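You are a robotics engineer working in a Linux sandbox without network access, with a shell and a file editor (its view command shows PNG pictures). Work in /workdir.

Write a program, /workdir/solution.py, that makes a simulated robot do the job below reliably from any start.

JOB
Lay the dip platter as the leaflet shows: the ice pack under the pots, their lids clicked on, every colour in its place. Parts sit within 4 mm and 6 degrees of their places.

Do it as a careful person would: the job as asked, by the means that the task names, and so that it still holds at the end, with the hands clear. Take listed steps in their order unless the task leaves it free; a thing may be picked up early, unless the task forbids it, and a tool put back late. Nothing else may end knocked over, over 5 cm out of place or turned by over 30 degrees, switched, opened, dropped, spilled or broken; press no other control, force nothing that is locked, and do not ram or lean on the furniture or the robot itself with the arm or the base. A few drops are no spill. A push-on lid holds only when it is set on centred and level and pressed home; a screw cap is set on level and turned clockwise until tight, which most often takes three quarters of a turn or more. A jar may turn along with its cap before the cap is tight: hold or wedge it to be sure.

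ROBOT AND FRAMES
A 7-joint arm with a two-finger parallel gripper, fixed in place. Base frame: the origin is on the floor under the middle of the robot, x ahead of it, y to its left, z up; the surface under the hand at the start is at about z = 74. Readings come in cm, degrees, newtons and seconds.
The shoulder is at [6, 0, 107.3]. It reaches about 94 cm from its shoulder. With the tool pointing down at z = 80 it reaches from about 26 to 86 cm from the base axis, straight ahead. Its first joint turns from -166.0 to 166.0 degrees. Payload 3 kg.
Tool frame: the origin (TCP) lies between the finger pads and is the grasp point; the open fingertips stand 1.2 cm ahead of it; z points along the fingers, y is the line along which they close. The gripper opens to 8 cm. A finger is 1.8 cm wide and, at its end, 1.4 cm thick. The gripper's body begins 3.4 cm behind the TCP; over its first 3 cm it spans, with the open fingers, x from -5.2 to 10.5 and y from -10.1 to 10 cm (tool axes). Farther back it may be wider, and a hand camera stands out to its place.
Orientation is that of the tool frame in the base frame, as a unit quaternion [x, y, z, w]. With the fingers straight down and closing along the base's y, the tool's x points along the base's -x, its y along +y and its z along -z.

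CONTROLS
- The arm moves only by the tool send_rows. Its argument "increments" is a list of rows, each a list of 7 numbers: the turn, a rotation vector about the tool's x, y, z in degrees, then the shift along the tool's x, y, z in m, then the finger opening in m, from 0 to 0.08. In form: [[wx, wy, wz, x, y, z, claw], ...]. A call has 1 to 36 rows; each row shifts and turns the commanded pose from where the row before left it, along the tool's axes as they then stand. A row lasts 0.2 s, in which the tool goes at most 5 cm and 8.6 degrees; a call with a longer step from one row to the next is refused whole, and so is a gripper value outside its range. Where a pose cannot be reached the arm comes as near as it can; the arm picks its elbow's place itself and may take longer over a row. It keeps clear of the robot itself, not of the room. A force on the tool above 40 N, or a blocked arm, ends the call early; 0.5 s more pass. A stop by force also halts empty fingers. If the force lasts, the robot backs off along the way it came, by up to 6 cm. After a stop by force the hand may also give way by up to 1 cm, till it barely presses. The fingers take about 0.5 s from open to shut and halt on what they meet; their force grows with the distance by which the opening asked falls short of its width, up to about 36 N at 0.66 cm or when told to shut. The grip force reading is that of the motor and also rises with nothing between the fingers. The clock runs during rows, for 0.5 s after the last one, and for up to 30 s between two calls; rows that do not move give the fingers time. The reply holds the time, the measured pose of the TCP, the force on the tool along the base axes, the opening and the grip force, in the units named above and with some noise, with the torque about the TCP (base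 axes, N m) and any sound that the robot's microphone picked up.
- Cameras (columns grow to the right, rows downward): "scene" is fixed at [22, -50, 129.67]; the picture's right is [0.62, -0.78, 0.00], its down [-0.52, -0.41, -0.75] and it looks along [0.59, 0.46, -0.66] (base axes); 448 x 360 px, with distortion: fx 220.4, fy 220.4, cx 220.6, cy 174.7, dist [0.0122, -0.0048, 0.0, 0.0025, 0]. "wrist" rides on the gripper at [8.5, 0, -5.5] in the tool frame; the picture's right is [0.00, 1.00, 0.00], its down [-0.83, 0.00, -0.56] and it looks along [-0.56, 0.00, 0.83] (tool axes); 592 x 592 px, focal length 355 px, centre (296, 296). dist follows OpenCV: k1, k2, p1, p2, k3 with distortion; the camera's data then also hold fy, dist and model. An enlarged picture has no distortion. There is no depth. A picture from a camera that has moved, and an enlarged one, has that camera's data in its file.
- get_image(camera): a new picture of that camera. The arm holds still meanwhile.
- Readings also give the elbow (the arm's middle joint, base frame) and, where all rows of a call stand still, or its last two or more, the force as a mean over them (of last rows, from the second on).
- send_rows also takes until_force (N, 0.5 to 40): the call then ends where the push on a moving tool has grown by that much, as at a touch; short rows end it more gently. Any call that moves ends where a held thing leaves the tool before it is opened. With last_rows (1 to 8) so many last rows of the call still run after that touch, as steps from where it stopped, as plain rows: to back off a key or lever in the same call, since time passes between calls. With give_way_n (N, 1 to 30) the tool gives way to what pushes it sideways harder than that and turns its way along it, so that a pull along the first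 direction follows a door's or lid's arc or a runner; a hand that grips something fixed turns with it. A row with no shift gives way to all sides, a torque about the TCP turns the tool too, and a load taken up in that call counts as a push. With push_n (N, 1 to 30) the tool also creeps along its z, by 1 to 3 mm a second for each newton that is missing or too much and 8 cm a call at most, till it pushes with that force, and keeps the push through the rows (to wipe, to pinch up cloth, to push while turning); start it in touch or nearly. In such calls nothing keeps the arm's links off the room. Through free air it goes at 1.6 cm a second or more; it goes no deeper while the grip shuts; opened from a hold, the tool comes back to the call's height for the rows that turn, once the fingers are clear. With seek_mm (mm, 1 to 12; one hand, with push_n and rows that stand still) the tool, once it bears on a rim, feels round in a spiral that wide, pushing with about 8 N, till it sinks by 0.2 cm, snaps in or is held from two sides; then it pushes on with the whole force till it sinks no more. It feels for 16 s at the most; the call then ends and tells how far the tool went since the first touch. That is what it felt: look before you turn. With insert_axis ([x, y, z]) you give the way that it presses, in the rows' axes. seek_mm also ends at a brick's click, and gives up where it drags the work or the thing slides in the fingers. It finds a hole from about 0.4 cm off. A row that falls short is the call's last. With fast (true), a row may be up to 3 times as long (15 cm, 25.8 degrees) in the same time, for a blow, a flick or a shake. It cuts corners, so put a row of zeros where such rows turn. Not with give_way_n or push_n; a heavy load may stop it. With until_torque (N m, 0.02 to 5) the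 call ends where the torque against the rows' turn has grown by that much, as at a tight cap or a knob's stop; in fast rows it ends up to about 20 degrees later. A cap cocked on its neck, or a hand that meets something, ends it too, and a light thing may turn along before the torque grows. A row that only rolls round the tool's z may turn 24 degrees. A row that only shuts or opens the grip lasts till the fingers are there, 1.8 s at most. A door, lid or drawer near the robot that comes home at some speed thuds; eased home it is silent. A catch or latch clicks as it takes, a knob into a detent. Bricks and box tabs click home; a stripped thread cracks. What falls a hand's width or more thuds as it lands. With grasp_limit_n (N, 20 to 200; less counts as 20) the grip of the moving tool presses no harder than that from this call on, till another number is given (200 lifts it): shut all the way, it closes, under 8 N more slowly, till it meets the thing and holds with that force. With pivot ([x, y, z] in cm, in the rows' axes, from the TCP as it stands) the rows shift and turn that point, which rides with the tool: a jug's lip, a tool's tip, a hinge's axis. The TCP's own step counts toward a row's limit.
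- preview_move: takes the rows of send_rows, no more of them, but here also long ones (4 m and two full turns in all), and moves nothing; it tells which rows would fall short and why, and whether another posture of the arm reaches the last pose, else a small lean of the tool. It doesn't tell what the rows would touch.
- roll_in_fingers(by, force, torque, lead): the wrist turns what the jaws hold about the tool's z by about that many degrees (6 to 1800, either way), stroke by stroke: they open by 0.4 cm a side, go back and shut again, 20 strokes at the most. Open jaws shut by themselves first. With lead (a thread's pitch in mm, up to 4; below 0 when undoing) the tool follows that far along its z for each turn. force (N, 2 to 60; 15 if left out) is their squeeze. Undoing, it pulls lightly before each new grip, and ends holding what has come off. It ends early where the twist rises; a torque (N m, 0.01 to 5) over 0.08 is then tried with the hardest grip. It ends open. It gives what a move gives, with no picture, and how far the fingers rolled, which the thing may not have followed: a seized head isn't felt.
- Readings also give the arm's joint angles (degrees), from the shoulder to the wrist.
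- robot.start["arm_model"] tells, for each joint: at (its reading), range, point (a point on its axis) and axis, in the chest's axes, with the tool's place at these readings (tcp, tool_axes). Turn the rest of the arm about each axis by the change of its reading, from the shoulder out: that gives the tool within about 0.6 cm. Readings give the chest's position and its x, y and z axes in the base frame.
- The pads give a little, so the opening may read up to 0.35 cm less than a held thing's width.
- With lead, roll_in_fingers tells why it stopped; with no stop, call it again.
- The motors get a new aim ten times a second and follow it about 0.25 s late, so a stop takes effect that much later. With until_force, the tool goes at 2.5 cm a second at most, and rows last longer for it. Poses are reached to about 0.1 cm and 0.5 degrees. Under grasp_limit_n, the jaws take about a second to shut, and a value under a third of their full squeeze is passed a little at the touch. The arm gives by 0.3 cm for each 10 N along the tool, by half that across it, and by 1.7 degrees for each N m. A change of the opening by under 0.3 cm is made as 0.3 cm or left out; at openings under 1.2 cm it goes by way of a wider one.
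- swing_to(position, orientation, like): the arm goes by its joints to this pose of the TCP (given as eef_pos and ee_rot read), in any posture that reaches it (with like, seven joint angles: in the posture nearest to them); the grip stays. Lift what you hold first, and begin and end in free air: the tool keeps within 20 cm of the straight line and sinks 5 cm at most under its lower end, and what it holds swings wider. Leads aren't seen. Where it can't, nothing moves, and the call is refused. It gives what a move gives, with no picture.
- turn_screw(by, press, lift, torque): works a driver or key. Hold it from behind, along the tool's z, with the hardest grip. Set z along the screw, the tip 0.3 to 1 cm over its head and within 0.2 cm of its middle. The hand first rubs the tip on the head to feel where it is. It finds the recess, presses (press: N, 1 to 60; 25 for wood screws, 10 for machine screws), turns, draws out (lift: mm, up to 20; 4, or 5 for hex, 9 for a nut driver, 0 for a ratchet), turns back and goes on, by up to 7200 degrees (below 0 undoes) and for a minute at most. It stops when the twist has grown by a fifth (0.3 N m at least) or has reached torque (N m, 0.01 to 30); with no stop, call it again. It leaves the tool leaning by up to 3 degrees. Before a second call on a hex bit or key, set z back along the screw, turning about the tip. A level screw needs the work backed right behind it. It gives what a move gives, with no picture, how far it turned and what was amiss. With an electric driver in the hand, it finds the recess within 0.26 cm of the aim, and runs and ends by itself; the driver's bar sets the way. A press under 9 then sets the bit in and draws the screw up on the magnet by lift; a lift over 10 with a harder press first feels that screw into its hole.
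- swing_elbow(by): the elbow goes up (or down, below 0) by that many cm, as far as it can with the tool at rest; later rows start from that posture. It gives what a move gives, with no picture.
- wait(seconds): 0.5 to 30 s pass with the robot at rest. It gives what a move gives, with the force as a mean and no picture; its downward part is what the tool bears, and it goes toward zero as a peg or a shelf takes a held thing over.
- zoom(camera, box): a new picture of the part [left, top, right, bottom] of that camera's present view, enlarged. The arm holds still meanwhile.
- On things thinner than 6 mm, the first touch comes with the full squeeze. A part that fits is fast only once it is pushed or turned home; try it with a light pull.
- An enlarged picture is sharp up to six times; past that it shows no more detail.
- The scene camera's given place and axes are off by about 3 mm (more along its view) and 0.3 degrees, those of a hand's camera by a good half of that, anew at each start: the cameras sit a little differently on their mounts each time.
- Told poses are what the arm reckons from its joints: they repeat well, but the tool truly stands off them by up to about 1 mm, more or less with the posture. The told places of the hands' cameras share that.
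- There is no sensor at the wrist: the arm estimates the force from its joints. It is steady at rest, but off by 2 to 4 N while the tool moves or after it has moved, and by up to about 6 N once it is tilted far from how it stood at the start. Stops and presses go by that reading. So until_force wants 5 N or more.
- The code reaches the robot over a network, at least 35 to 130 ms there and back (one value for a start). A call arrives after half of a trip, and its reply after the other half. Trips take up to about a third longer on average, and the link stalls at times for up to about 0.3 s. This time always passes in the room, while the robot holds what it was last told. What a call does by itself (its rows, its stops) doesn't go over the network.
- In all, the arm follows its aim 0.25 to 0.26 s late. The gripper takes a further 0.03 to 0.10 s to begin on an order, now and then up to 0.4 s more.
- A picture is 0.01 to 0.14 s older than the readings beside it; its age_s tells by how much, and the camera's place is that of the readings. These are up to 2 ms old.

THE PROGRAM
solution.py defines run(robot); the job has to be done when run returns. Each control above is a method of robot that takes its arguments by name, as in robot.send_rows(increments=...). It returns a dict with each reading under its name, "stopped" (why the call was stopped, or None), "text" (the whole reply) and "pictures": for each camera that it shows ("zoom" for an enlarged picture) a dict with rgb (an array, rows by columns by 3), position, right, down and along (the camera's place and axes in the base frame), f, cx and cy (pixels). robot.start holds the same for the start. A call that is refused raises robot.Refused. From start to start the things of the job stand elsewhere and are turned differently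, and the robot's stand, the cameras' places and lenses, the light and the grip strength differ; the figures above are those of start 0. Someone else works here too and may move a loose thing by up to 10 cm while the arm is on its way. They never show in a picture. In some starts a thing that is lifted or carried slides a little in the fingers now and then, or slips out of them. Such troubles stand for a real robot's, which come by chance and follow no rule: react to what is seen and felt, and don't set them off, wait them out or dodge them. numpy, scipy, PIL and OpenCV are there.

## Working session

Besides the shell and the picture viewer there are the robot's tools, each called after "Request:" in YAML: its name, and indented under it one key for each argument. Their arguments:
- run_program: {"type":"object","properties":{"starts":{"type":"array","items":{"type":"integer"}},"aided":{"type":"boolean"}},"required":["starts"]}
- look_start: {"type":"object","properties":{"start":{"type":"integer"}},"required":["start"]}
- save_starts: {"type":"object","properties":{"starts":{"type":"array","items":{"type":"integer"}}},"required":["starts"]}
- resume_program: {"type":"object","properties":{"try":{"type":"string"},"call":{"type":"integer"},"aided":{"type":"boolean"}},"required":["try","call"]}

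Start 0 reads:
clock: 0.0
eef_pos: [50.79, 5.69, 98.81]
ee_rot: [0.0, 1.0, 0.0, 0.0]
wrist_force: [0.0, 0.0, 0.0]
moment: [0.0, 0.0, 0.0]
width: 8.01
finger_force: 0.1
joint angles: [7.2, -9.8, 0.0, 143.1, 0.0, 46.7, 7.2]
elbow: [8.7, 0.32, 139.8]
chest position: [-0.0, -0.01, 107.3]
chest axes: [[1.0, 0.0004, 0.0], [-0.0004, 1.0, 0.0], [0.0, 0.0, 1.0]]
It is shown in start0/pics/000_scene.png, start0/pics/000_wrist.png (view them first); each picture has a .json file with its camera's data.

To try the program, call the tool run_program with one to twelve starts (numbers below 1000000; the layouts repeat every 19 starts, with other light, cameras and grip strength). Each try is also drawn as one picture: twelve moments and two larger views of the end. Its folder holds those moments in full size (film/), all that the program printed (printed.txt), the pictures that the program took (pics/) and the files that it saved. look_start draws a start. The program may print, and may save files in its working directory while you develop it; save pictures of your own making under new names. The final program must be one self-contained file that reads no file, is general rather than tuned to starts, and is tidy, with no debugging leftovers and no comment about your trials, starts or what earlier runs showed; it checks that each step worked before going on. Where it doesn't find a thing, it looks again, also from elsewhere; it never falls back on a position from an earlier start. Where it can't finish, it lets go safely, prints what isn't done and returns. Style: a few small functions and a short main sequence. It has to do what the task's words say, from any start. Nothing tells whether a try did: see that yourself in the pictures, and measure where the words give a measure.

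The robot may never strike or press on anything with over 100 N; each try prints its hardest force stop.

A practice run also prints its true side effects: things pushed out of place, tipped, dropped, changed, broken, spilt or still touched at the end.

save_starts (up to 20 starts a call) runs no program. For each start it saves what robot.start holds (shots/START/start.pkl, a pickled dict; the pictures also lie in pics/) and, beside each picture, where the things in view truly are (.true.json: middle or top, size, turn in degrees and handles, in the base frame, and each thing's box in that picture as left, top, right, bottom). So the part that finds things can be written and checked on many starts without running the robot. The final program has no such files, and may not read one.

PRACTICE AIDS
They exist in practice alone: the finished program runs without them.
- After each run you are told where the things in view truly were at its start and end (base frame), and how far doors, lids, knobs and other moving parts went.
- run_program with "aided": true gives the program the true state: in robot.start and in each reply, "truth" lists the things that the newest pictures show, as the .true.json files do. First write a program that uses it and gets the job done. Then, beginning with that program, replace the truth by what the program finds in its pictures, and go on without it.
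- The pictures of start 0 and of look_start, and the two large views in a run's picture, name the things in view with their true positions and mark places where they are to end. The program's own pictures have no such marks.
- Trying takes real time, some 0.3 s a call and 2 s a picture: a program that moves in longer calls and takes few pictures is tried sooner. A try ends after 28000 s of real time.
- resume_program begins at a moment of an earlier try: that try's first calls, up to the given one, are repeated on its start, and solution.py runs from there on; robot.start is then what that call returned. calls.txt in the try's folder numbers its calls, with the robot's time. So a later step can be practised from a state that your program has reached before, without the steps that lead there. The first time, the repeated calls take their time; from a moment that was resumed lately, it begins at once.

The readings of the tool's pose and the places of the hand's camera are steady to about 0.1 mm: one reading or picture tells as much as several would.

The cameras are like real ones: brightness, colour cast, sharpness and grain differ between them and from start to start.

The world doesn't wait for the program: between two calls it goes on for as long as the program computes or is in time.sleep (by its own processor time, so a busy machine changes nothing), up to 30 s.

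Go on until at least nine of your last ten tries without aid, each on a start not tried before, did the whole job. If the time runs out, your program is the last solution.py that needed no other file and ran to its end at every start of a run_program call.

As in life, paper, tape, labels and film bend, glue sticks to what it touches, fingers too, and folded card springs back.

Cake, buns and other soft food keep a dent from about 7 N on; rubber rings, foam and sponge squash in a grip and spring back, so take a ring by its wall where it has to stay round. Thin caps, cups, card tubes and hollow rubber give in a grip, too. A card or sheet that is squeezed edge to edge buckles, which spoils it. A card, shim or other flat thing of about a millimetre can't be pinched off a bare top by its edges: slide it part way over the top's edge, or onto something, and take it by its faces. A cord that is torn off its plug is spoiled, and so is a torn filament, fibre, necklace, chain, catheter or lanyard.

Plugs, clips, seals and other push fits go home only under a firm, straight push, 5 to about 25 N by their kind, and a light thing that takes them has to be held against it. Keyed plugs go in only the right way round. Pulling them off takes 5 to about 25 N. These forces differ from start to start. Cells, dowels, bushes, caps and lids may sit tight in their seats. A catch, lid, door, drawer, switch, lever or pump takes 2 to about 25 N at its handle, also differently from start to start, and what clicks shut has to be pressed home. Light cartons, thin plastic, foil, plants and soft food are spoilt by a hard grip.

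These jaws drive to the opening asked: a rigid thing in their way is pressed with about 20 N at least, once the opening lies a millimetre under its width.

```bash
cd /workdir && ls -laR . | head -50 && cat start0/pics/*.json; nproc; free -g; python3 -c "import cv2, scipy, numpy; print(cv2.__version__, scipy.__version__, numpy.__version__)"
```

```text
.:
total 16
drwxr-xr-x  4 agent agent 4096 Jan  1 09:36 .
drwxr-xr-x 22 root  root  4096 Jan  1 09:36 ..
drwxr-xr-x  2 agent agent 4096 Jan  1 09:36 pics
drwxr-xr-x  3 agent agent 4096 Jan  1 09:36 start0

./pics:
total 8
drwxr-xr-x 2 agent agent 4096 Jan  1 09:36 .
drwxr-xr-x 4 agent agent 4096 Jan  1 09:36 ..

./start0:
total 12
drwxr-xr-x 3 agent agent 4096 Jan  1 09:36 .
drwxr-xr-x 4 agent agent 4096 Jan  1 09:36 ..
drwxr-xr-x 2 agent agent 4096 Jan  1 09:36 pics

./start0/pics:
total 740
drwxr-xr-x 2 agent agent   4096 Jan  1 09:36 .
drwxr-xr-x 3 agent agent   4096 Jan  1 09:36 ..
-rw-r--r-- 1 agent agent    268 Jan  1  1970 000_scene.json
-rw-r--r-- 1 agent agent 274126 Jan  1  1970 000_scene.png
-rw-r--r-- 1 agent agent    192 Jan  1  1970 000_wrist.json
-rw-r--r-- 1 agent agent 466806 Jan  1  1970 000_wrist.png
{"position": [22.0, -50.0, 129.67], "right": [0.621, -0.7838, 0.0], "down": [-0.5209, -0.4126, -0.7473], "along": [0.5858, 0.464, -0.6645], "f": 220.4, "cx": 220.6, "cy": 174.7, "fy": 220.4, "dist": [0.0122, -0.0048, 0.0, 0.0025, 0], "model": "radial", "age_s": 0.021}{"position": [42.24, 5.72, 104.31], "right": [-0.0013, 1.0, 0.0001], "down": [0.8267, 0.0009, 0.5626], "along": [0.5626, 0.0008, -0.8267], "f": 355.0, "cx": 296.0, "cy": 296.0, "age_s": 0.015}2
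               total        used        free      shared  buff/cache   available
Mem:               3           0           3           0           0           3
Swap:              0           0           0
4.12.0 1.16.1 2.3.5
```

View /workdir/start0/pics/000_scene.png

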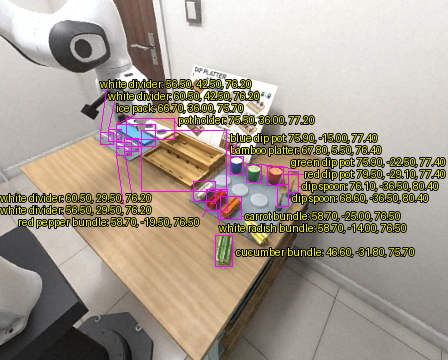

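View /workdir/start0/pics/000_wrist.png

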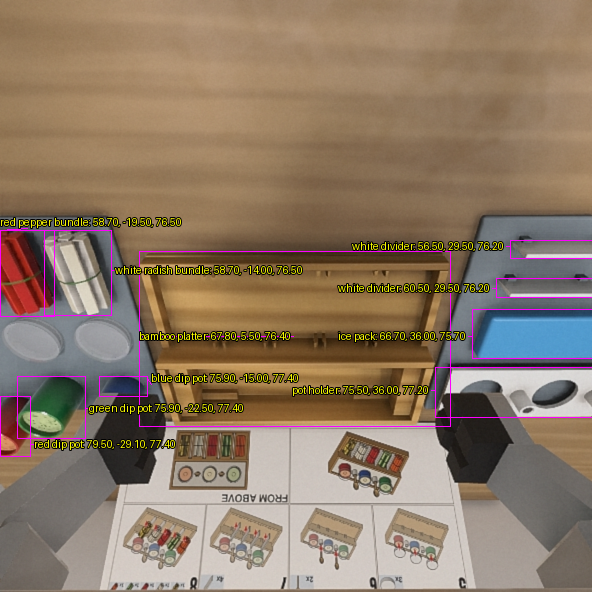

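Request:
save_starts:
  starts: [0,1,2,3,4,5,6,7,8,9,10,11,12,13,14,15,16,17,18]

```text
shots/0: start.pkl, pics/000_scene.true.json, pics/000_wrist.true.json
shots/1: start.pkl, pics/000_scene.true.json, pics/000_wrist.true.json
shots/2: start.pkl, pics/000_scene.true.json, pics/000_wrist.true.json
shots/3: start.pkl, pics/000_scene.true.json, pics/000_wrist.true.json
shots/4: start.pkl, pics/000_scene.true.json, pics/000_wrist.true.json
shots/5: start.pkl, pics/000_scene.true.json, pics/000_wrist.true.json
shots/6: start.pkl, pics/000_scene.true.json, pics/000_wrist.true.json
shots/7: start.pkl, pics/000_scene.true.json, pics/000_wrist.true.json
shots/8: start.pkl, pics/000_scene.true.json, pics/000_wrist.true.json
shots/9: start.pkl, pics/000_scene.true.json, pics/000_wrist.true.json
shots/10: start.pkl, pics/000_scene.true.json, pics/000_wrist.true.json
shots/11: start.pkl, pics/000_scene.true.json, pics/000_wrist.true.json
shots/12: start.pkl, pics/000_scene.true.json, pics/000_wrist.true.json
shots/13: start.pkl, pics/000_scene.true.json, pics/000_wrist.true.json
shots/14: start.pkl, pics/000_scene.true.json, pics/000_wrist.true.json
shots/15: start.pkl, pics/000_scene.true.json, pics/000_wrist.true.json
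shots/16: start.pkl, pics/000_scene.true.json, pics/000_wrist.true.json
shots/17: start.pkl, pics/000_scene.true.json, pics/000_wrist.true.json
shots/18: start.pkl, pics/000_scene.true.json, pics/000_wrist.true.json
```

Request:
look_start:
  start: 1

```text
clock: 0.0
eef_pos: [42.69, -22.94, 106.05]
ee_rot: [0.0, 1.0, 0.0, -0.001]
wrist_force: [0.0, 0.0, 0.0]
moment: [0.0, 0.0, 0.0]
width: 8.0
finger_force: 0.1
joint angles: [1.6, -22.4, -31.7, 140.3, -13.4, 59.9, -21.2]
elbow: [0.58, -4.51, 139.21]
chest position: [0.01, -0.01, 107.31]
chest axes: [[1.0, 0.0, 0.0], [0.0, 1.0, 0.0], [0.0, 0.0, 1.0]]
pictures: runs/002_start1/pics/000_scene.png, runs/002_start1/pics/000_wrist.png
```

```bash
cd /workdir && ls -la shots/0 shots/0/pics runs/*; python3 -c "
import json,pickle
for c in ['scene','wrist']:
    d=json.load(open(f'shots/0/pics/000_{c}.true.json'))
    print(type(d))
    if isinstance(d,dict):
        for k,v in d.items(): print(k,v)
    else:
        for v in d: print(v)
s=pickle.load(open('shots/0/start.pkl','rb'))
for k,v in s.items():
    if k!='pictures': print(k,v)
for k,v in s['pictures'].items():
    print(k,{a:(b if a!='rgb' else b.shape) for a,b in v.items()})
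"
```

```text
runs/002_start1:
total 12
drwxr-xr-x 3 agent agent 4096 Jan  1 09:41 .
drwxr-xr-x 3 agent agent 4096 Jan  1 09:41 ..
drwxr-xr-x 2 agent agent 4096 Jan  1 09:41 pics

shots/0:
total 1516
drwxr-xr-x  3 agent agent    4096 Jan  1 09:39 .
drwxr-xr-x 21 agent agent    4096 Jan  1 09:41 ..
drwxr-xr-x  2 agent agent    4096 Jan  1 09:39 pics
-rw-r--r--  1 agent agent 1538008 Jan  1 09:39 start.pkl

shots/0/pics:
total 748
drwxr-xr-x 2 agent agent   4096 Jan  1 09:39 .
drwxr-xr-x 3 agent agent   4096 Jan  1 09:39 ..
-rw-r--r-- 1 agent agent    268 Jan  1  1970 000_scene.json
-rw-r--r-- 1 agent agent 263313 Jan  1  1970 000_scene.png
-rw-r--r-- 1 agent agent   2659 Jan  1  1970 000_scene.true.json
-rw-r--r-- 1 agent agent    192 Jan  1  1970 000_wrist.json
-rw-r--r-- 1 agent agent 474731 Jan  1  1970 000_wrist.png
-rw-r--r-- 1 agent agent   2475 Jan  1  1970 000_wrist.true.json
<class 'dict'>
time_s 0.0
things [{'name': 'bamboo platter', 'centre': [67.8, 5.5, 76.4], 'size': [28.0, 20.0, 4.8], 'yaw': -90.0, 'tilt': 0, 'foot_top_z': [74.0, 78.8], 'box': [141, 130, 226, 191]}, {'name': 'ice pack', 'centre': [66.7, 36.0, 75.7], 'size': [22.0, 5.6, 1.8], 'yaw': -90.0, 'tilt': 0, 'foot_top_z': [74.8, 76.6], 'box': [116, 124, 155, 146]}, {'name': 'pot holder', 'centre': [75.5, 36.0, 77.2], 'size': [26.1, 8.1, 2.8], 'yaw': -90.0, 'tilt': 0, 'foot_top_z': [75.8, 78.6], 'box': [126, 118, 174, 139]}, {'name': 'blue dip pot', 'centre': [75.9, -15.0, 77.4], 'size': [4.8, 4.8, 5.2], 'yaw': -90.0, 'tilt': 0, 'foot_top_z': [74.8, 80.0], 'box': [230, 156, 243, 174]}, {'name': 'green dip pot', 'centre': [75.9, -22.5, 77.4], 'size': [4.8, 4.8, 5.2], 'yaw': -90.0, 'tilt': 0, 'foot_top_z': [74.8, 80.0], 'box': [246, 164, 261, 182]}, {'name': 'red dip pot', 'centre': [79.5, -29.1, 77.4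], 'size': [4.8, 4.8, 5.2], 'yaw': 175.0, 'tilt': 0, 'foot_top_z': [74.8, 80.0], 'box': [267, 166, 283, 185]}, {'name': 'dip spoon', 'centre': [76.1, -36.5, 80.4], 'size': [2.4, 0.9, 11.2], 'yaw': -90.0, 'tilt': 0, 'foot_top_z': [74.8, 86.0], 'box': [288, 171, 298, 192]}, {'name': 'dip spoon', 'centre': [68.6, -36.5, 80.4], 'size': [2.4, 0.9, 11.2], 'yaw': -90.0, 'tilt': 0, 'foot_top_z': [74.8, 86.0], 'box': [277, 184, 288, 206]}, {'name': 'white divider', 'centre': [60.5, 42.5, 76.2], 'size': [8.9, 0.4, 2.8], 'yaw': -90.0, 'tilt': 0, 'foot_top_z': [74.8, 77.6], 'box': [108, 129, 121, 141]}, {'name': 'white divider', 'centre': [60.5, 29.5, 76.2], 'size': [8.9, 0.4, 2.8], 'yaw': -90.0, 'tilt': 0, 'foot_top_z': [74.8, 77.6], 'box': [124, 138, 138, 151]}, {'name': 'white divider', 'centre': [56.5, 42.5, 76.2], 'size': [8.9, 0.4, 2.8], 'yaw': -90.0, 'tilt': 0, 'foot_top_z': [74.8, 77.6], 'box': [100, 132, 113, 144]}, {'name': 'white divider', 'centre': [56.5, 29.5, 76.2], 'size': [8.9, 0.4, 2.8], 'yaw': -90.0, 'tilt': 0, 'foot_top_z': [74.8, 77.6], 'box': [116, 142, 131, 155]}, {'name': 'carrot bundle', 'centre': [58.7, -25.0, 76.5], 'size': [3.4, 7.3, 3.5], 'yaw': -90.0, 'tilt': 0, 'foot_top_z': [74.8, 78.3], 'box': [220, 196, 241, 219]}, {'name': 'cucumber bundle', 'centre': [46.6, -31.8, 75.7], 'size': [3.4, 7.3, 3.5], 'yaw': 118.0, 'tilt': 0, 'foot_top_z': [74.0, 77.5], 'box': [215, 235, 232, 266]}, {'name': 'red pepper bundle', 'centre': [58.7, -19.5, 76.5], 'size': [3.4, 7.3, 3.5], 'yaw': -90.0, 'tilt': 0, 'foot_top_z': [74.8, 78.3], 'box': [206, 189, 227, 210]}, {'name': 'white radish bundle', 'centre': [58.7, -14.0, 76.5], 'size': [3.4, 7.3, 3.5], 'yaw': -90.0, 'tilt': 0, 'foot_top_z': [74.8, 78.3], 'box': [193, 181, 215, 201]}]
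<class 'dict'>
time_s 0.0
things [{'name': 'bamboo platter', 'centre': [67.8, 5.5, 76.4], 'size': [28.0, 20.0, 4.8], 'yaw': -90.0, 'tilt': 0, 'foot_top_z': [74.0, 78.8], 'box': [139, 251, 450, 426]}, {'name': 'ice pack', 'centre': [66.7, 36.0, 75.7], 'size': [22.0, 5.6, 1.8], 'yaw': -90.0, 'tilt': 0, 'foot_top_z': [74.8, 76.6], 'box': [472, 309, 592, 358]}, {'name': 'pot holder', 'centre': [75.5, 36.0, 77.2], 'size': [26.1, 8.1, 2.8], 'yaw': -90.0, 'tilt': 0, 'foot_top_z': [75.8, 78.6], 'box': [435, 367, 592, 417]}, {'name': 'blue dip pot', 'centre': [75.9, -15.0, 77.4], 'size': [4.8, 4.8, 5.2], 'yaw': -90.0, 'tilt': 0, 'foot_top_z': [74.8, 80.0], 'box': [99, 376, 147, 396]}, {'name': 'green dip pot', 'centre': [75.9, -22.5, 77.4], 'size': [4.8, 4.8, 5.2], 'yaw': -90.0, 'tilt': 0, 'foot_top_z': [74.8, 80.0], 'box': [17, 376, 85, 438]}, {'name': 'red dip pot', 'centre': [79.5, -29.1, 77.4], 'size': [4.8, 4.8, 5.2], 'yaw': 175.0, 'tilt': 0, 'foot_top_z': [74.8, 80.0], 'box': [0, 396, 30, 456]}, {'name': 'dip spoon', 'centre': [76.1, -36.5, 80.4], 'size': [2.4, 0.9, 11.2], 'yaw': -90.0, 'tilt': 0, 'foot_top_z': [74.8, 86.0]}, {'name': 'dip spoon', 'centre': [68.6, -36.5, 80.4], 'size': [2.4, 0.9, 11.2], 'yaw': -90.0, 'tilt': 0, 'foot_top_z': [74.8, 86.0]}, {'name': 'white divider', 'centre': [60.5, 42.5, 76.2], 'size': [8.9, 0.4, 2.8], 'yaw': -90.0, 'tilt': 0, 'foot_top_z': [74.8, 77.6]}, {'name': 'white divider', 'centre': [60.5, 29.5, 76.2], 'size': [8.9, 0.4, 2.8], 'yaw': -90.0, 'tilt': 0, 'foot_top_z': [74.8, 77.6], 'box': [496, 278, 592, 297]}, {'name': 'white divider', 'centre': [56.5, 42.5, 76.2], 'size': [8.9, 0.4, 2.8], 'yaw': -90.0, 'tilt': 0, 'foot_top_z': [74.8, 77.6]}, {'name': 'white divider', 'centre': [56.5, 29.5, 76.2], 'size': [8.9, 0.4, 2.8], 'yaw': -90.0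, 'tilt': 0, 'foot_top_z': [74.8, 77.6], 'box': [510, 240, 592, 258]}, {'name': 'carrot bundle', 'centre': [58.7, -25.0, 76.5], 'size': [3.4, 7.3, 3.5], 'yaw': -90.0, 'tilt': 0, 'foot_top_z': [74.8, 78.3]}, {'name': 'cucumber bundle', 'centre': [46.6, -31.8, 75.7], 'size': [3.4, 7.3, 3.5], 'yaw': 118.0, 'tilt': 0, 'foot_top_z': [74.0, 77.5]}, {'name': 'red pepper bundle', 'centre': [58.7, -19.5, 76.5], 'size': [3.4, 7.3, 3.5], 'yaw': -90.0, 'tilt': 0, 'foot_top_z': [74.8, 78.3], 'box': [0, 230, 54, 316]}, {'name': 'white radish bundle', 'centre': [58.7, -14.0, 76.5], 'size': [3.4, 7.3, 3.5], 'yaw': -90.0, 'tilt': 0, 'foot_top_z': [74.8, 78.3], 'box': [44, 230, 111, 315]}]
stopped None
text clock: 0.0
eef_pos: [50.79, 5.69, 98.81]
ee_rot: [0.0, 1.0, 0.0, 0.0]
wrist_force: [0.0, 0.0, 0.0]
moment: [0.0, 0.0, 0.0]
width: 8.01
finger_force: 0.1
joint angles: [7.2, -9.8, 0.0, 143.1, 0.0, 46.7, 7.2]
elbow: [8.7, 0.32, 139.8]
chest position: [-0.0, -0.01, 107.3]
chest axes: [[1.0, 0.0004, 0.0], [-0.0004, 1.0, 0.0], [0.0, 0.0, 1.0]]
clock 0.0
eef_pos [50.79, 5.69, 98.81]
ee_rot [0.0, 1.0, 0.0, 0.0]
wrist_force [0.0, 0.0, 0.0]
moment [0.0, 0.0, 0.0]
width 8.01
finger_force 0.1
joint angles [7.2, -9.8, 0.0, 143.1, 0.0, 46.7, 7.2]
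elbow [8.7, 0.32, 139.8]
chest position [-0.0, -0.01, 107.3]
chest axes [[1.0, 0.0004, 0.0], [-0.0004, 1.0, 0.0], [0.0, 0.0, 1.0]]
arm_model {'at': [7.18, -9.82, 0.02, 143.12, 0.0, 46.66, 7.18], 'range': [[-164.0, 164.0], [-99.0, 99.0], [-164.0, 164.0], [6.0, 174.0], [-164.0, 164.0], [-33.0, 179.0], [-209.0, 119.0]], 'point': [[6.0, 0.0, 0.0], [6.0, 0.0, 0.0], [0.65, -0.67, 31.14], [8.72, 0.34, 32.54], [42.05, 4.56, 12.21], [42.05, 4.56, 12.21], [50.79, 5.66, 1.52]], 'axis': [[0.0, 0.0, 1.0], [-0.125, 0.9922, 0.0], [-0.1693, -0.0213, 0.9853], [-0.1254, 0.9921, -0.0001], [0.722, 0.0912, -0.6858], [-0.1254, 0.9921, -0.0001], [0.0006, 0.0, -1.0]], 'slides': [False, False, False, False, False, False, False], 'tcp': [50.8, 5.66, -8.48], 'tool_axes': [[-1.0, -0.0005, -0.0006], [-0.0005, 1.0, 0.0], [0.0006, 0.0, -1.0]]}
scene {'position': array([ 22.  , -50.  , 129.67]), 'right': array([ 0.621 , -0.7838,  0.    ]), 'down': array([-0.5209, -0.4126, -0.7473]), 'along': array([ 0.5858,  0.464 , -0.6645]), 'f': 220.4, 'cx': 220.6, 'cy': 174.7, 'fy': 220.4, 'dist': array([ 0.0122, -0.0048,  0.    ,  0.0025,  0.    ]), 'model': 'radial', 'age_s': 0.021, 'rgb': (360, 448, 3)}
wrist {'position': array([ 42.24,   5.72, 104.31]), 'right': array([-1.3e-03,  1.0e+00,  1.0e-04]), 'down': array([0.8267, 0.0009, 0.5626]), 'along': array([ 5.626e-01,  8.000e-04, -8.267e-01]), 'f': 355.0, 'cx': 296.0, 'cy': 296.0, 'age_s': 0.015, 'rgb': (592, 592, 3)}
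```

View /workdir/runs/002_start1/pics/000_scene.png

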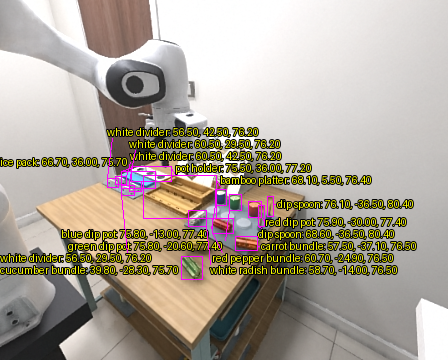

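View /workdir/runs/002_start1/pics/000_wrist.png

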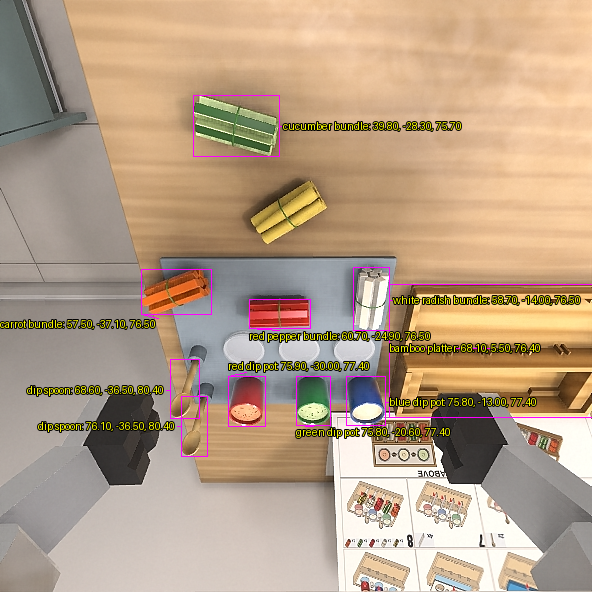

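```bash
cd /workdir && python3 -c "
import json,pickle
for i in range(19):
    s=pickle.load(open(f'shots/{i}/start.pkl','rb'))
    print('==',i,s['eef_pos'],s['ee_rot'],s['chest position'], s['pictures']['scene']['position'], s['pictures']['scene']['f'], s['pictures']['wrist']['f'],s['pictures']['wrist']['rgb'].shape, s['pictures']['wrist'].get('dist'))
    seen={}
    for c in ['scene','wrist']:
        d=json.load(open(f'shots/{i}/pics/000_{c}.true.json'))
        for t in d['things']:
            seen[(t['name'],tuple(t['centre']))]=t
    for k,t in sorted(seen.items()):
        print('   ',t['name'],t['centre'],t['yaw'],t['tilt'], t['size'] if i==0 or 'platter' in t['name'] else '')
"
```

```text
== 0 [50.79, 5.69, 98.81] [0.0, 1.0, 0.0, 0.0] [-0.0, -0.01, 107.3] [ 22.   -50.   129.67] 220.4 355.0 (592, 592, 3) None
    bamboo platter [67.8, 5.5, 76.4] -90.0 0 [28.0, 20.0, 4.8]
    blue dip pot [75.9, -15.0, 77.4] -90.0 0 [4.8, 4.8, 5.2]
    carrot bundle [58.7, -25.0, 76.5] -90.0 0 [3.4, 7.3, 3.5]
    cucumber bundle [46.6, -31.8, 75.7] 118.0 0 [3.4, 7.3, 3.5]
    dip spoon [68.6, -36.5, 80.4] -90.0 0 [2.4, 0.9, 11.2]
    dip spoon [76.1, -36.5, 80.4] -90.0 0 [2.4, 0.9, 11.2]
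    green dip pot [75.9, -22.5, 77.4] -90.0 0 [4.8, 4.8, 5.2]
    ice pack [66.7, 36.0, 75.7] -90.0 0 [22.0, 5.6, 1.8]
    pot holder [75.5, 36.0, 77.2] -90.0 0 [26.1, 8.1, 2.8]
    red dip pot [79.5, -29.1, 77.4] 175.0 0 [4.8, 4.8, 5.2]
    red pepper bundle [58.7, -19.5, 76.5] -90.0 0 [3.4, 7.3, 3.5]
    white divider [56.5, 29.5, 76.2] -90.0 0 [8.9, 0.4, 2.8]
    white divider [56.5, 42.5, 76.2] -90.0 0 [8.9, 0.4, 2.8]
    white divider [60.5, 29.5, 76.2] -90.0 0 [8.9, 0.4, 2.8]
    white divider [60.5, 42.5, 76.2] -90.0 0 [8.9, 0.4, 2.8]
    white radish bundle [58.7, -14.0, 76.5] -90.0 0 [3.4, 7.3, 3.5]
== 1 [42.69, -22.94, 106.05] [0.0, 1.0, 0.0, -0.001] [0.01, -0.01, 107.31] [  5.   -65.   129.73] 225.4 355.0 (592, 592, 3) None
    bamboo platter [68.1, 5.5, 76.4] -90.0 0 [28.0, 20.0, 4.8]
    blue dip pot [75.8, -13.0, 77.4] -176.0 0 
    carrot bundle [57.5, -37.1, 76.5] 22.0 0 
    cucumber bundle [39.8, -28.3, 75.7] -15.0 0 
    dip spoon [68.6, -36.5, 80.4] -90.0 0 
    dip spoon [76.1, -36.5, 80.4] -90.0 0 
    green dip pot [75.8, -20.6, 77.4] -91.0 0 
    ice pack [66.7, 36.0, 75.7] -90.0 0 
    pot holder [75.5, 36.0, 77.2] -90.0 0 
    red dip pot [75.9, -30.0, 77.4] -90.0 0 
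    red pepper bundle [60.7, -24.9, 76.5] 2.0 0 
    white divider [56.5, 29.5, 76.2] -90.0 0 
    white divider [56.5, 42.5, 76.2] -90.0 0 
    white divider [60.5, 29.5, 76.2] -90.0 0 
    white divider [60.5, 42.5, 76.2] -90.0 0 
    white radish bundle [58.7, -14.0, 76.5] -90.0 0 
== 2 [38.24, -39.54, 103.91] [-0.001, 1.0, 0.0, 0.001] [-0.01, -0.01, 107.3] [ 40.   -50.   145.73] 177.7 355.0 (592, 592, 3) None
    baby corn bundle [58.0, -22.8, 76.5] -114.0 0 
    bamboo platter [68.1, 10.5, 76.4] -90.0 0 [28.0, 20.0, 4.8]
    blue dip pot [75.9, -10.0, 77.4] -90.0 0 
    carrot bundle [49.4, -29.8, 75.7] -168.0 0 
    clear pot lid [67.6, -25.0, 75.5] -90.0 0 
    clear pot lid [67.6, -17.5, 75.5] -90.0 0 
    clear pot lid [67.6, -10.0, 75.5] -90.0 0 
    cucumber bundle [58.9, -32.9, 76.5] 6.0 0 
    dip spoon [68.6, -31.5, 80.4] -90.0 0 
    dip spoon [76.1, -31.5, 80.4] -90.0 0 
    green dip pot [75.9, -17.5, 77.4] -90.0 0 
    ice pack [66.7, 41.0, 75.7] -90.0 0 
    pot holder [75.5, 41.0, 77.2] -90.0 0 
    red dip pot [75.9, -25.0, 77.4] -90.0 0 
    red pepper bundle [58.7, -14.5, 76.5] -90.0 0 
    white radish bundle [58.7, -9.0, 76.5] -90.0 0 
== 3 [41.3, -11.53, 107.51] [0.0, 1.0, 0.0, 0.0] [-0.02, 0.0, 107.3] [ 40.   -50.   145.72] 215.9 355.0 (592, 592, 3) None
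    bamboo platter [68.1, 15.5, 76.4] -90.0 0 [28.0, 20.0, 4.8]
    blue dip pot [75.9, -5.0, 77.4] -90.0 0 
    carrot bundle [48.1, -27.4, 75.7] 10.0 0 
    cucumber bundle [58.7, -26.0, 76.5] -90.0 0 
    dip spoon [68.6, -26.5, 80.4] -90.0 0 
    dip spoon [76.1, -26.5, 80.4] -90.0 0 
    green dip pot [78.6, -12.0, 77.4] 6.0 0 
    ice pack [66.7, 46.0, 75.7] -90.0 0 
    pot holder [75.5, 46.0, 77.2] -90.0 0 
    red dip pot [82.2, -19.9, 77.0] 152.0 12 
    red pepper bundle [58.7, -9.5, 76.5] -90.0 0 
    white divider [56.5, 39.5, 76.2] -90.0 0 
    white divider [56.5, 52.5, 76.2] -90.0 0 
    white divider [60.5, 39.5, 76.2] -90.0 0 
    white divider [60.5, 52.5, 76.2] -90.0 0 
    white radish bundle [58.7, -4.0, 76.5] -90.0 0 
== 4 [43.04, 6.53, 98.78] [0.0, 1.0, 0.0, 0.0] [-0.01, 0.01, 107.3] [ 40.   -65.   145.68] 194.7 355.0 (592, 592, 3) None
    baby corn bundle [48.7, -10.5, 75.7] -162.0 0 
    bamboo platter [68.1, 20.5, 76.4] -90.0 0 [28.0, 20.0, 4.8]
    blue dip pot [75.9, 0.0, 77.4] -90.0 0 
    carrot bundle [58.7, -10.0, 76.5] -90.0 0 
    clear pot lid [67.6, -15.0, 75.5] -90.0 0 
    clear pot lid [67.6, -7.5, 75.5] -90.0 0 
    clear pot lid [67.6, 0.0, 75.5] -90.0 0 
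    cucumber bundle [58.7, -21.0, 76.5] -90.0 0 
    dip spoon [68.6, -21.5, 80.4] -90.0 0 
    dip spoon [76.1, -21.5, 80.4] -90.0 0 
    green dip pot [75.9, -7.5, 77.4] -90.0 0 
    ice pack [66.7, 51.0, 75.7] -90.0 0 
    pot holder [75.5, 51.0, 77.2] -90.0 0 
    red dip pot [75.9, -15.0, 77.4] -90.0 0 
    red pepper bundle [58.7, -4.5, 76.5] -90.0 0 
    white radish bundle [58.7, 1.0, 76.5] -90.0 0 
== 5 [42.86, 35.93, 99.25] [-0.001, 1.0, -0.001, 0.0] [0.02, -0.01, 107.3] [  5.   -50.   145.68] 181.9 355.0 (592, 592, 3) None
    bamboo platter [68.1, 10.5, 76.4] -90.0 0 [28.0, 20.0, 4.8]
    blue dip pot [77.0, -7.7, 77.4] 96.0 0 
    carrot bundle [45.3, -19.1, 75.7] 132.0 0 
    cucumber bundle [58.7, -31.0, 76.5] -90.0 0 
    dip spoon [68.6, -31.5, 80.4] -90.0 0 
    dip spoon [76.1, -31.5, 80.4] -90.0 0 
    green dip pot [75.9, -17.5, 77.4] -90.0 0 
    ice pack [66.7, 41.0, 75.7] -90.0 0 
    pot holder [75.5, 41.0, 77.2] -90.0 0 
    red dip pot [81.2, -24.5, 77.2] 143.0 19 
    red pepper bundle [58.7, -14.5, 76.5] -90.0 0 
    white divider [56.5, 34.5, 76.2] -90.0 0 
    white divider [56.5, 47.5, 76.2] -90.0 0 
    white divider [60.5, 34.5, 76.2] -90.0 0 
    white divider [60.5, 47.5, 76.2] -90.0 0 
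    white radish bundle [58.7, -9.0, 76.5] -90.0 0 
== 6 [47.7, 1.22, 98.59] [-0.001, 1.0, -0.001, 0.001] [0.0, -0.0, 107.31] [ 40.   -65.   129.68] 200.5 355.0 (592, 592, 3) None
    bamboo platter [68.1, 0.5, 76.4] -90.0 0 [28.0, 20.0, 4.8]
    blue dip pot [75.9, -20.0, 77.4] -90.0 0 
    carrot bundle [58.7, -30.0, 76.5] -90.0 0 
    cucumber bundle [56.3, -41.6, 76.5] 111.0 0 
    dip spoon [68.6, -41.5, 80.4] -90.0 0 
    dip spoon [76.1, -41.5, 80.4] -90.0 0 
    green dip pot [75.9, -27.5, 77.4] -90.0 0 
    ice pack [66.7, 31.0, 75.7] -90.0 0 
    pot holder [75.5, 31.0, 77.2] -90.0 0 
    red dip pot [81.4, -35.0, 77.1] 166.0 17 
    red pepper bundle [58.7, -24.5, 76.5] -90.0 0 
    white divider [56.5, 24.5, 76.2] -90.0 0 
    white divider [56.5, 37.5, 76.2] -90.0 0 
    white divider [60.5, 24.5, 76.2] -90.0 0 
    white divider [60.5, 37.5, 76.2] -90.0 0 
    white radish bundle [58.7, -19.0, 76.5] -90.0 0 
== 7 [47.83, 5.96, 104.84] [-0.001, 1.0, 0.0, 0.001] [-0.01, -0.0, 107.3] [ 40.   -65.   129.68] 189.8 355.0 (592, 592, 3) None
    baby corn bundle [55.6, -25.1, 76.5] -75.0 0 
    bamboo platter [68.1, 15.5, 76.4] -90.0 0 [28.0, 20.0, 4.8]
    blue dip pot [78.0, -5.6, 77.4] 99.0 0 
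    carrot bundle [58.7, -15.0, 76.5] -90.0 0 
    clear pot lid [67.6, -5.0, 75.5] -90.0 0 
    cucumber bundle [43.9, -16.0, 75.7] -130.0 0 
    dip spoon [68.6, -26.5, 80.4] -90.0 0 
    dip spoon [76.1, -26.5, 80.4] -90.0 0 
    green dip pot [75.9, -12.5, 77.4] -90.0 0 
    ice pack [66.7, 46.0, 75.7] -90.0 0 
    pot holder [75.5, 46.0, 77.2] -90.0 0 
    red dip pot [78.8, -20.3, 77.4] -10.0 0 
    red pepper bundle [58.7, -9.5, 76.5] -90.0 0 
    white divider [56.5, 39.5, 76.2] -90.0 0 
    white divider [60.5, 39.5, 76.2] -90.0 0 
    white radish bundle [58.7, -4.0, 76.5] -90.0 0 
== 8 [38.51, 13.23, 108.92] [0.0, 1.0, 0.001, 0.0] [0.01, 0.0, 107.31] [  5.    65.   145.67] 212.2 355.0 (592, 592, 3) None
    bamboo platter [47.8, 55.6, 76.4] -45.0 0 [28.0, 20.0, 4.8]
    blue dip pot [69.2, 47.4, 77.4] -39.0 0 
    carrot bundle [62.7, 27.4, 76.5] -45.0 0 
    cucumber bundle [66.4, 19.9, 76.5] 43.0 0 
    dip spoon [77.9, 26.2, 80.4] -45.0 0 
    dip spoon [83.2, 31.5, 80.4] -45.0 0 
    green dip pot [73.1, 41.3, 77.4] -45.0 0 
    ice pack [25.2, 76.2, 75.7] -45.0 0 
    pot holder [31.5, 82.4, 77.2] -45.0 0 
    red dip pot [81.8, 40.3, 77.1] -38.0 17 
    red pepper bundle [58.8, 31.3, 76.5] -45.0 0 
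    white divider [13.4, 73.5, 76.2] -45.0 0 
    white divider [16.3, 76.4, 76.2] -45.0 0 
    white divider [22.6, 64.3, 76.2] -45.0 0 
    white divider [25.5, 67.2, 76.2] -45.0 0 
    white radish bundle [54.9, 35.1, 76.5] -45.0 0 
== 9 [48.41, 3.29, 100.77] [0.001, 1.0, 0.0, 0.0] [0.0, -0.01, 107.31] [  5.   -50.   129.68] 238.1 355.0 (592, 592, 3) None
    bamboo platter [68.1, 10.5, 76.4] -90.0 0 [28.0, 20.0, 4.8]
    blue dip pot [75.9, -10.0, 77.4] -90.0 0 
    carrot bundle [58.7, -20.0, 76.5] -90.0 0 
    cucumber bundle [45.8, -16.7, 75.7] 75.0 0 
    dip spoon [68.6, -31.5, 80.4] -90.0 0 
    dip spoon [76.1, -31.5, 80.4] -90.0 0 
    green dip pot [75.9, -17.5, 77.4] -90.0 0 
    ice pack [66.7, 41.0, 75.7] -90.0 0 
    pot holder [75.5, 41.0, 77.2] -90.0 0 
    red dip pot [81.1, -24.7, 77.2] 54.0 21 
    red pepper bundle [58.7, -14.5, 76.5] -90.0 0 
    white divider [56.5, 34.5, 76.2] -90.0 0 
    white divider [56.5, 47.5, 76.2] -90.0 0 
    white divider [60.5, 34.5, 76.2] -90.0 0 
    white divider [60.5, 47.5, 76.2] -90.0 0 
    white radish bundle [58.7, -9.0, 76.5] -90.0 0 
== 10 [46.64, 13.35, 100.63] [0.0, 1.0, 0.0, 0.0] [0.02, 0.01, 107.31] [ 22.    50.   145.72] 184.1 355.0 (592, 592, 3) None
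    bamboo platter [51.3, 52.0, 76.4] -45.0 0 [28.0, 20.0, 4.8]
    blue dip pot [71.3, 43.1, 77.4] -45.0 0 
    carrot bundle [67.0, 20.8, 76.5] -143.0 0 
    cucumber bundle [57.7, 17.0, 75.7] -148.0 0 
    dip spoon [81.4, 22.7, 80.4] -45.0 0 
    dip spoon [86.7, 28.0, 80.4] -45.0 0 
    green dip pot [76.7, 37.8, 77.4] -45.0 0 
    ice pack [28.8, 72.6, 75.7] -45.0 0 
    pot holder [35.0, 78.8, 77.2] -45.0 0 
    red dip pot [86.1, 35.5, 77.2] -136.0 21 
    red pepper bundle [62.4, 27.7, 76.5] -45.0 0 
    white divider [17.0, 70.0, 76.2] -45.0 0 
    white divider [19.8, 72.8, 76.2] -45.0 0 
    white divider [26.2, 60.8, 76.2] -45.0 0 
    white divider [29.0, 63.6, 76.2] -45.0 0 
    white radish bundle [58.5, 31.6, 76.5] -45.0 0 
== 11 [43.49, 7.55, 106.34] [0.0, 1.0, 0.0, 0.0] [-0.0, 0.01, 107.32] [  5.   -50.   145.68] 228.0 355.0 (592, 592, 3) None
    bamboo platter [68.1, 20.5, 76.4] -90.0 0 [28.0, 20.0, 4.8]
    blue dip pot [75.9, 0.0, 77.4] -90.0 0 
    carrot bundle [45.1, -8.7, 75.7] -37.0 0 
    cucumber bundle [58.7, -21.0, 76.5] -90.0 0 
    dip spoon [68.6, -21.5, 80.4] -90.0 0 
    dip spoon [76.1, -21.5, 80.4] -90.0 0 
    green dip pot [75.9, -7.5, 77.4] -90.0 0 
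    ice pack [66.7, 51.0, 75.7] -90.0 0 
    pot holder [75.5, 51.0, 77.2] -90.0 0 
    red dip pot [78.6, -14.9, 77.4] 116.0 0 
    red pepper bundle [47.2, -18.3, 75.7] -144.0 0 
    white divider [56.5, 44.5, 76.2] -90.0 0 
    white divider [56.5, 57.5, 76.2] -90.0 0 
    white divider [60.5, 44.5, 76.2] -90.0 0 
    white divider [60.5, 57.5, 76.2] -90.0 0 
    white radish bundle [58.7, 1.0, 76.5] -90.0 0 
== 12 [42.82, 3.06, 108.6] [0.0, 1.0, 0.0, 0.0] [0.0, -0.01, 107.3] [  5.   -50.   145.62] 207.4 355.0 (592, 592, 3) None
    bamboo platter [68.1, 5.5, 76.4] -90.0 0 [28.0, 20.0, 4.8]
    blue dip pot [75.4, -13.6, 77.4] -140.0 0 
    carrot bundle [58.7, -25.0, 76.5] -90.0 0 
    cucumber bundle [59.2, -37.7, 76.5] -2.0 0 
    dip spoon [68.6, -36.5, 80.4] -90.0 0 
    dip spoon [76.1, -36.5, 80.4] -90.0 0 
    green dip pot [75.9, -22.5, 77.4] -90.0 0 
    ice pack [66.7, 36.0, 75.7] -90.0 0 
    pot holder [75.5, 36.0, 77.2] -90.0 0 
    red dip pot [77.8, -30.4, 77.4] -30.0 0 
    red pepper bundle [46.1, -21.2, 75.7] -70.0 0 
    white divider [56.5, 29.5, 76.2] -90.0 0 
    white divider [56.5, 42.5, 76.2] -90.0 0 
    white divider [60.5, 29.5, 76.2] -90.0 0 
    white divider [60.5, 42.5, 76.2] -90.0 0 
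    white radish bundle [58.7, -14.0, 76.5] -90.0 0 
== 13 [35.73, -13.2, 104.21] [0.0, 1.0, 0.0, 0.0] [-0.0, -0.02, 107.31] [ 22.    50.   129.73] 189.5 355.0 (592, 592, 3) None
    bamboo platter [68.1, 15.5, 76.4] -90.0 0 [28.0, 20.0, 4.8]
    blue dip pot [75.9, -5.0, 77.4] -90.0 0 
    carrot bundle [40.4, -15.6, 75.7] -122.0 0 
    cucumber bundle [58.7, -26.0, 76.5] -90.0 0 
    dip spoon [68.6, -26.5, 80.4] -90.0 0 
    dip spoon [76.1, -26.5, 80.4] -90.0 0 
    green dip pot [75.9, -12.5, 77.4] -90.0 0 
    ice pack [66.7, 46.0, 75.7] -90.0 0 
    pot holder [75.5, 46.0, 77.2] -90.0 0 
    red dip pot [75.9, -20.0, 77.4] -90.0 0 
    red pepper bundle [43.1, -26.4, 75.7] 50.0 0 
    white divider [56.5, 39.5, 76.2] -90.0 0 
    white divider [56.5, 52.5, 76.2] -90.0 0 
    white divider [60.5, 39.5, 76.2] -90.0 0 
    white divider [60.5, 52.5, 76.2] -90.0 0 
    white radish bundle [58.7, -4.0, 76.5] -90.0 0 
== 14 [38.46, -26.57, 99.99] [-0.001, 1.0, 0.0, 0.0] [-0.0, -0.01, 107.28] [ 40.    65.   145.73] 216.9 355.0 (592, 592, 3) None
    bamboo platter [68.1, 10.5, 76.4] -90.0 0 [28.0, 20.0, 4.8]
    blue dip pot [75.9, -10.0, 77.4] -90.0 0 
    carrot bundle [55.9, -22.9, 76.5] -3.0 0 
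    cucumber bundle [60.5, -32.3, 76.5] -8.0 0 
    dip spoon [68.6, -31.5, 80.4] -90.0 0 
    dip spoon [76.1, -31.5, 80.4] -90.0 0 
    green dip pot [75.9, -17.5, 77.4] -90.0 0 
    ice pack [66.7, 41.0, 75.7] -90.0 0 
    pot holder [75.5, 41.0, 77.2] -90.0 0 
    red dip pot [77.8, -25.7, 77.4] -104.0 0 
    red pepper bundle [58.7, -14.5, 76.5] -90.0 0 
    white divider [56.5, 34.5, 76.2] -90.0 0 
    white divider [56.5, 47.5, 76.2] -90.0 0 
    white divider [60.5, 34.5, 76.2] -90.0 0 
    white divider [60.5, 47.5, 76.2] -90.0 0 
    white radish bundle [58.7, -9.0, 76.5] -90.0 0 
== 15 [48.53, 0.76, 103.23] [-0.001, 1.0, 0.0, 0.001] [-0.01, -0.01, 107.3] [  5.   -65.   129.68] 226.9 355.0 (592, 592, 3) None
    bamboo platter [68.1, 10.5, 76.4] -90.0 0 [28.0, 20.0, 4.8]
    blue dip pot [75.9, -10.0, 77.4] -90.0 0 
    carrot bundle [58.7, -20.0, 76.5] -90.0 0 
    cucumber bundle [46.4, -28.0, 75.7] 102.0 0 
    dip spoon [68.6, -31.5, 80.4] -90.0 0 
    dip spoon [76.1, -31.5, 80.4] -90.0 0 
    green dip pot [81.8, -17.8, 77.0] -124.0 14 
    ice pack [66.7, 41.0, 75.7] -90.0 0 
    pot holder [75.5, 41.0, 77.2] -90.0 0 
    red dip pot [75.9, -25.0, 77.4] -90.0 0 
    red pepper bundle [44.4, -19.4, 75.7] -53.0 0 
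    white divider [56.5, 34.5, 76.2] -90.0 0 
    white divider [56.5, 47.5, 76.2] -90.0 0 
    white divider [60.5, 34.5, 76.2] -90.0 0 
    white divider [60.5, 47.5, 76.2] -90.0 0 
    white radish bundle [58.7, -9.0, 76.5] -90.0 0 
== 16 [47.21, -19.83, 103.91] [-0.001, 1.0, 0.0, 0.0] [-0.02, 0.01, 107.31] [ 22.    50.   145.67] 198.1 355.0 (592, 592, 3) None
    bamboo platter [68.1, 15.5, 76.4] -90.0 0 [28.0, 20.0, 4.8]
    blue dip pot [75.9, -5.0, 77.4] -90.0 0 
    carrot bundle [43.9, -21.2, 75.7] -148.0 0 
    cucumber bundle [58.7, -26.0, 76.5] -90.0 0 
    dip spoon [68.6, -26.5, 80.4] -90.0 0 
    dip spoon [76.1, -26.5, 80.4] -90.0 0 
    green dip pot [79.3, -11.5, 77.4] -176.0 0 
    ice pack [66.7, 46.0, 75.7] -90.0 0 
    pot holder [75.5, 46.0, 77.2] -90.0 0 
    red dip pot [81.9, -22.1, 77.0] 123.0 14 
    red pepper bundle [48.3, -11.8, 75.7] 77.0 0 
    white divider [56.5, 39.5, 76.2] -90.0 0 
    white divider [56.5, 52.5, 76.2] -90.0 0 
    white divider [60.5, 39.5, 76.2] -90.0 0 
    white divider [60.5, 52.5, 76.2] -90.0 0 
    white radish bundle [58.7, -4.0, 76.5] -90.0 0 
== 17 [42.15, 23.98, 99.43] [0.0, 1.0, 0.0, 0.0] [-0.01, 0.01, 107.29] [ 22.   -50.   129.68] 193.1 355.0 (592, 592, 3) None
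    bamboo platter [68.1, 15.5, 76.4] -90.0 0 [28.0, 20.0, 4.8]
    blue dip pot [75.9, -5.0, 77.4] -90.0 0 
    carrot bundle [58.7, -15.0, 76.5] -90.0 0 
    cucumber bundle [36.1, -14.3, 75.7] 64.0 0 
    dip spoon [68.6, -26.5, 80.4] -90.0 0 
    dip spoon [76.1, -26.5, 80.4] -90.0 0 
    green dip pot [79.7, -15.3, 77.4] -161.0 0 
    ice pack [66.7, 46.0, 75.7] -90.0 0 
    pot holder [75.5, 46.0, 77.2] -90.0 0 
    red dip pot [82.1, -22.5, 77.0] 164.0 13 
    red pepper bundle [58.7, -9.5, 76.5] -90.0 0 
    white divider [56.5, 39.5, 76.2] -90.0 0 
    white divider [56.5, 52.5, 76.2] -90.0 0 
    white divider [60.5, 39.5, 76.2] -90.0 0 
    white divider [60.5, 52.5, 76.2] -90.0 0 
    white radish bundle [58.7, -4.0, 76.5] -90.0 0 
== 18 [40.61, 26.14, 99.59] [-0.001, 1.0, 0.0, 0.0] [0.0, 0.01, 107.32] [ 22.   -50.   145.62] 236.9 355.0 (592, 592, 3) None
    bamboo platter [68.1, 10.5, 76.4] -90.0 0 [28.0, 20.0, 4.8]
    blue dip pot [75.9, -10.0, 77.4] -90.0 0 
    carrot bundle [58.7, -20.0, 76.5] -90.0 0 
    cucumber bundle [54.7, -32.5, 76.5] 155.0 0 
    dip spoon [68.6, -31.5, 80.4] -90.0 0 
    dip spoon [76.1, -31.5, 80.4] -90.0 0 
    green dip pot [81.2, -18.7, 77.2] -83.0 19 
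    ice pack [66.7, 41.0, 75.7] -90.0 0 
    pot holder [75.5, 41.0, 77.2] -90.0 0 
    red dip pot [79.4, -26.0, 77.4] -101.0 0 
    red pepper bundle [58.7, -14.5, 76.5] -90.0 0 
    white divider [56.5, 34.5, 76.2] -90.0 0 
    white divider [56.5, 47.5, 76.2] -90.0 0 
    white divider [60.5, 34.5, 76.2] -90.0 0 
    white divider [60.5, 47.5, 76.2] -90.0 0 
    white radish bundle [58.7, -9.0, 76.5] -90.0 0 
```

```bash
cd /workdir && mkdir -p view && python3 -c "
from PIL import Image
W=Image.new('RGB',(448*4,360*5))
for i in range(19):
    W.paste(Image.open(f'shots/{i}/pics/000_scene.png'),((i%4)*448,(i//4)*360))
W.save('view/scenes.png')
W=Image.new('RGB',(400*5,400*4))
for i in range(19):
    W.paste(Image.open(f'shots/{i}/pics/000_wrist.png').resize((400,400)),((i%5)*400,(i//5)*400))
W.save('view/wrists.png')
"
```

```text
(no output)
```

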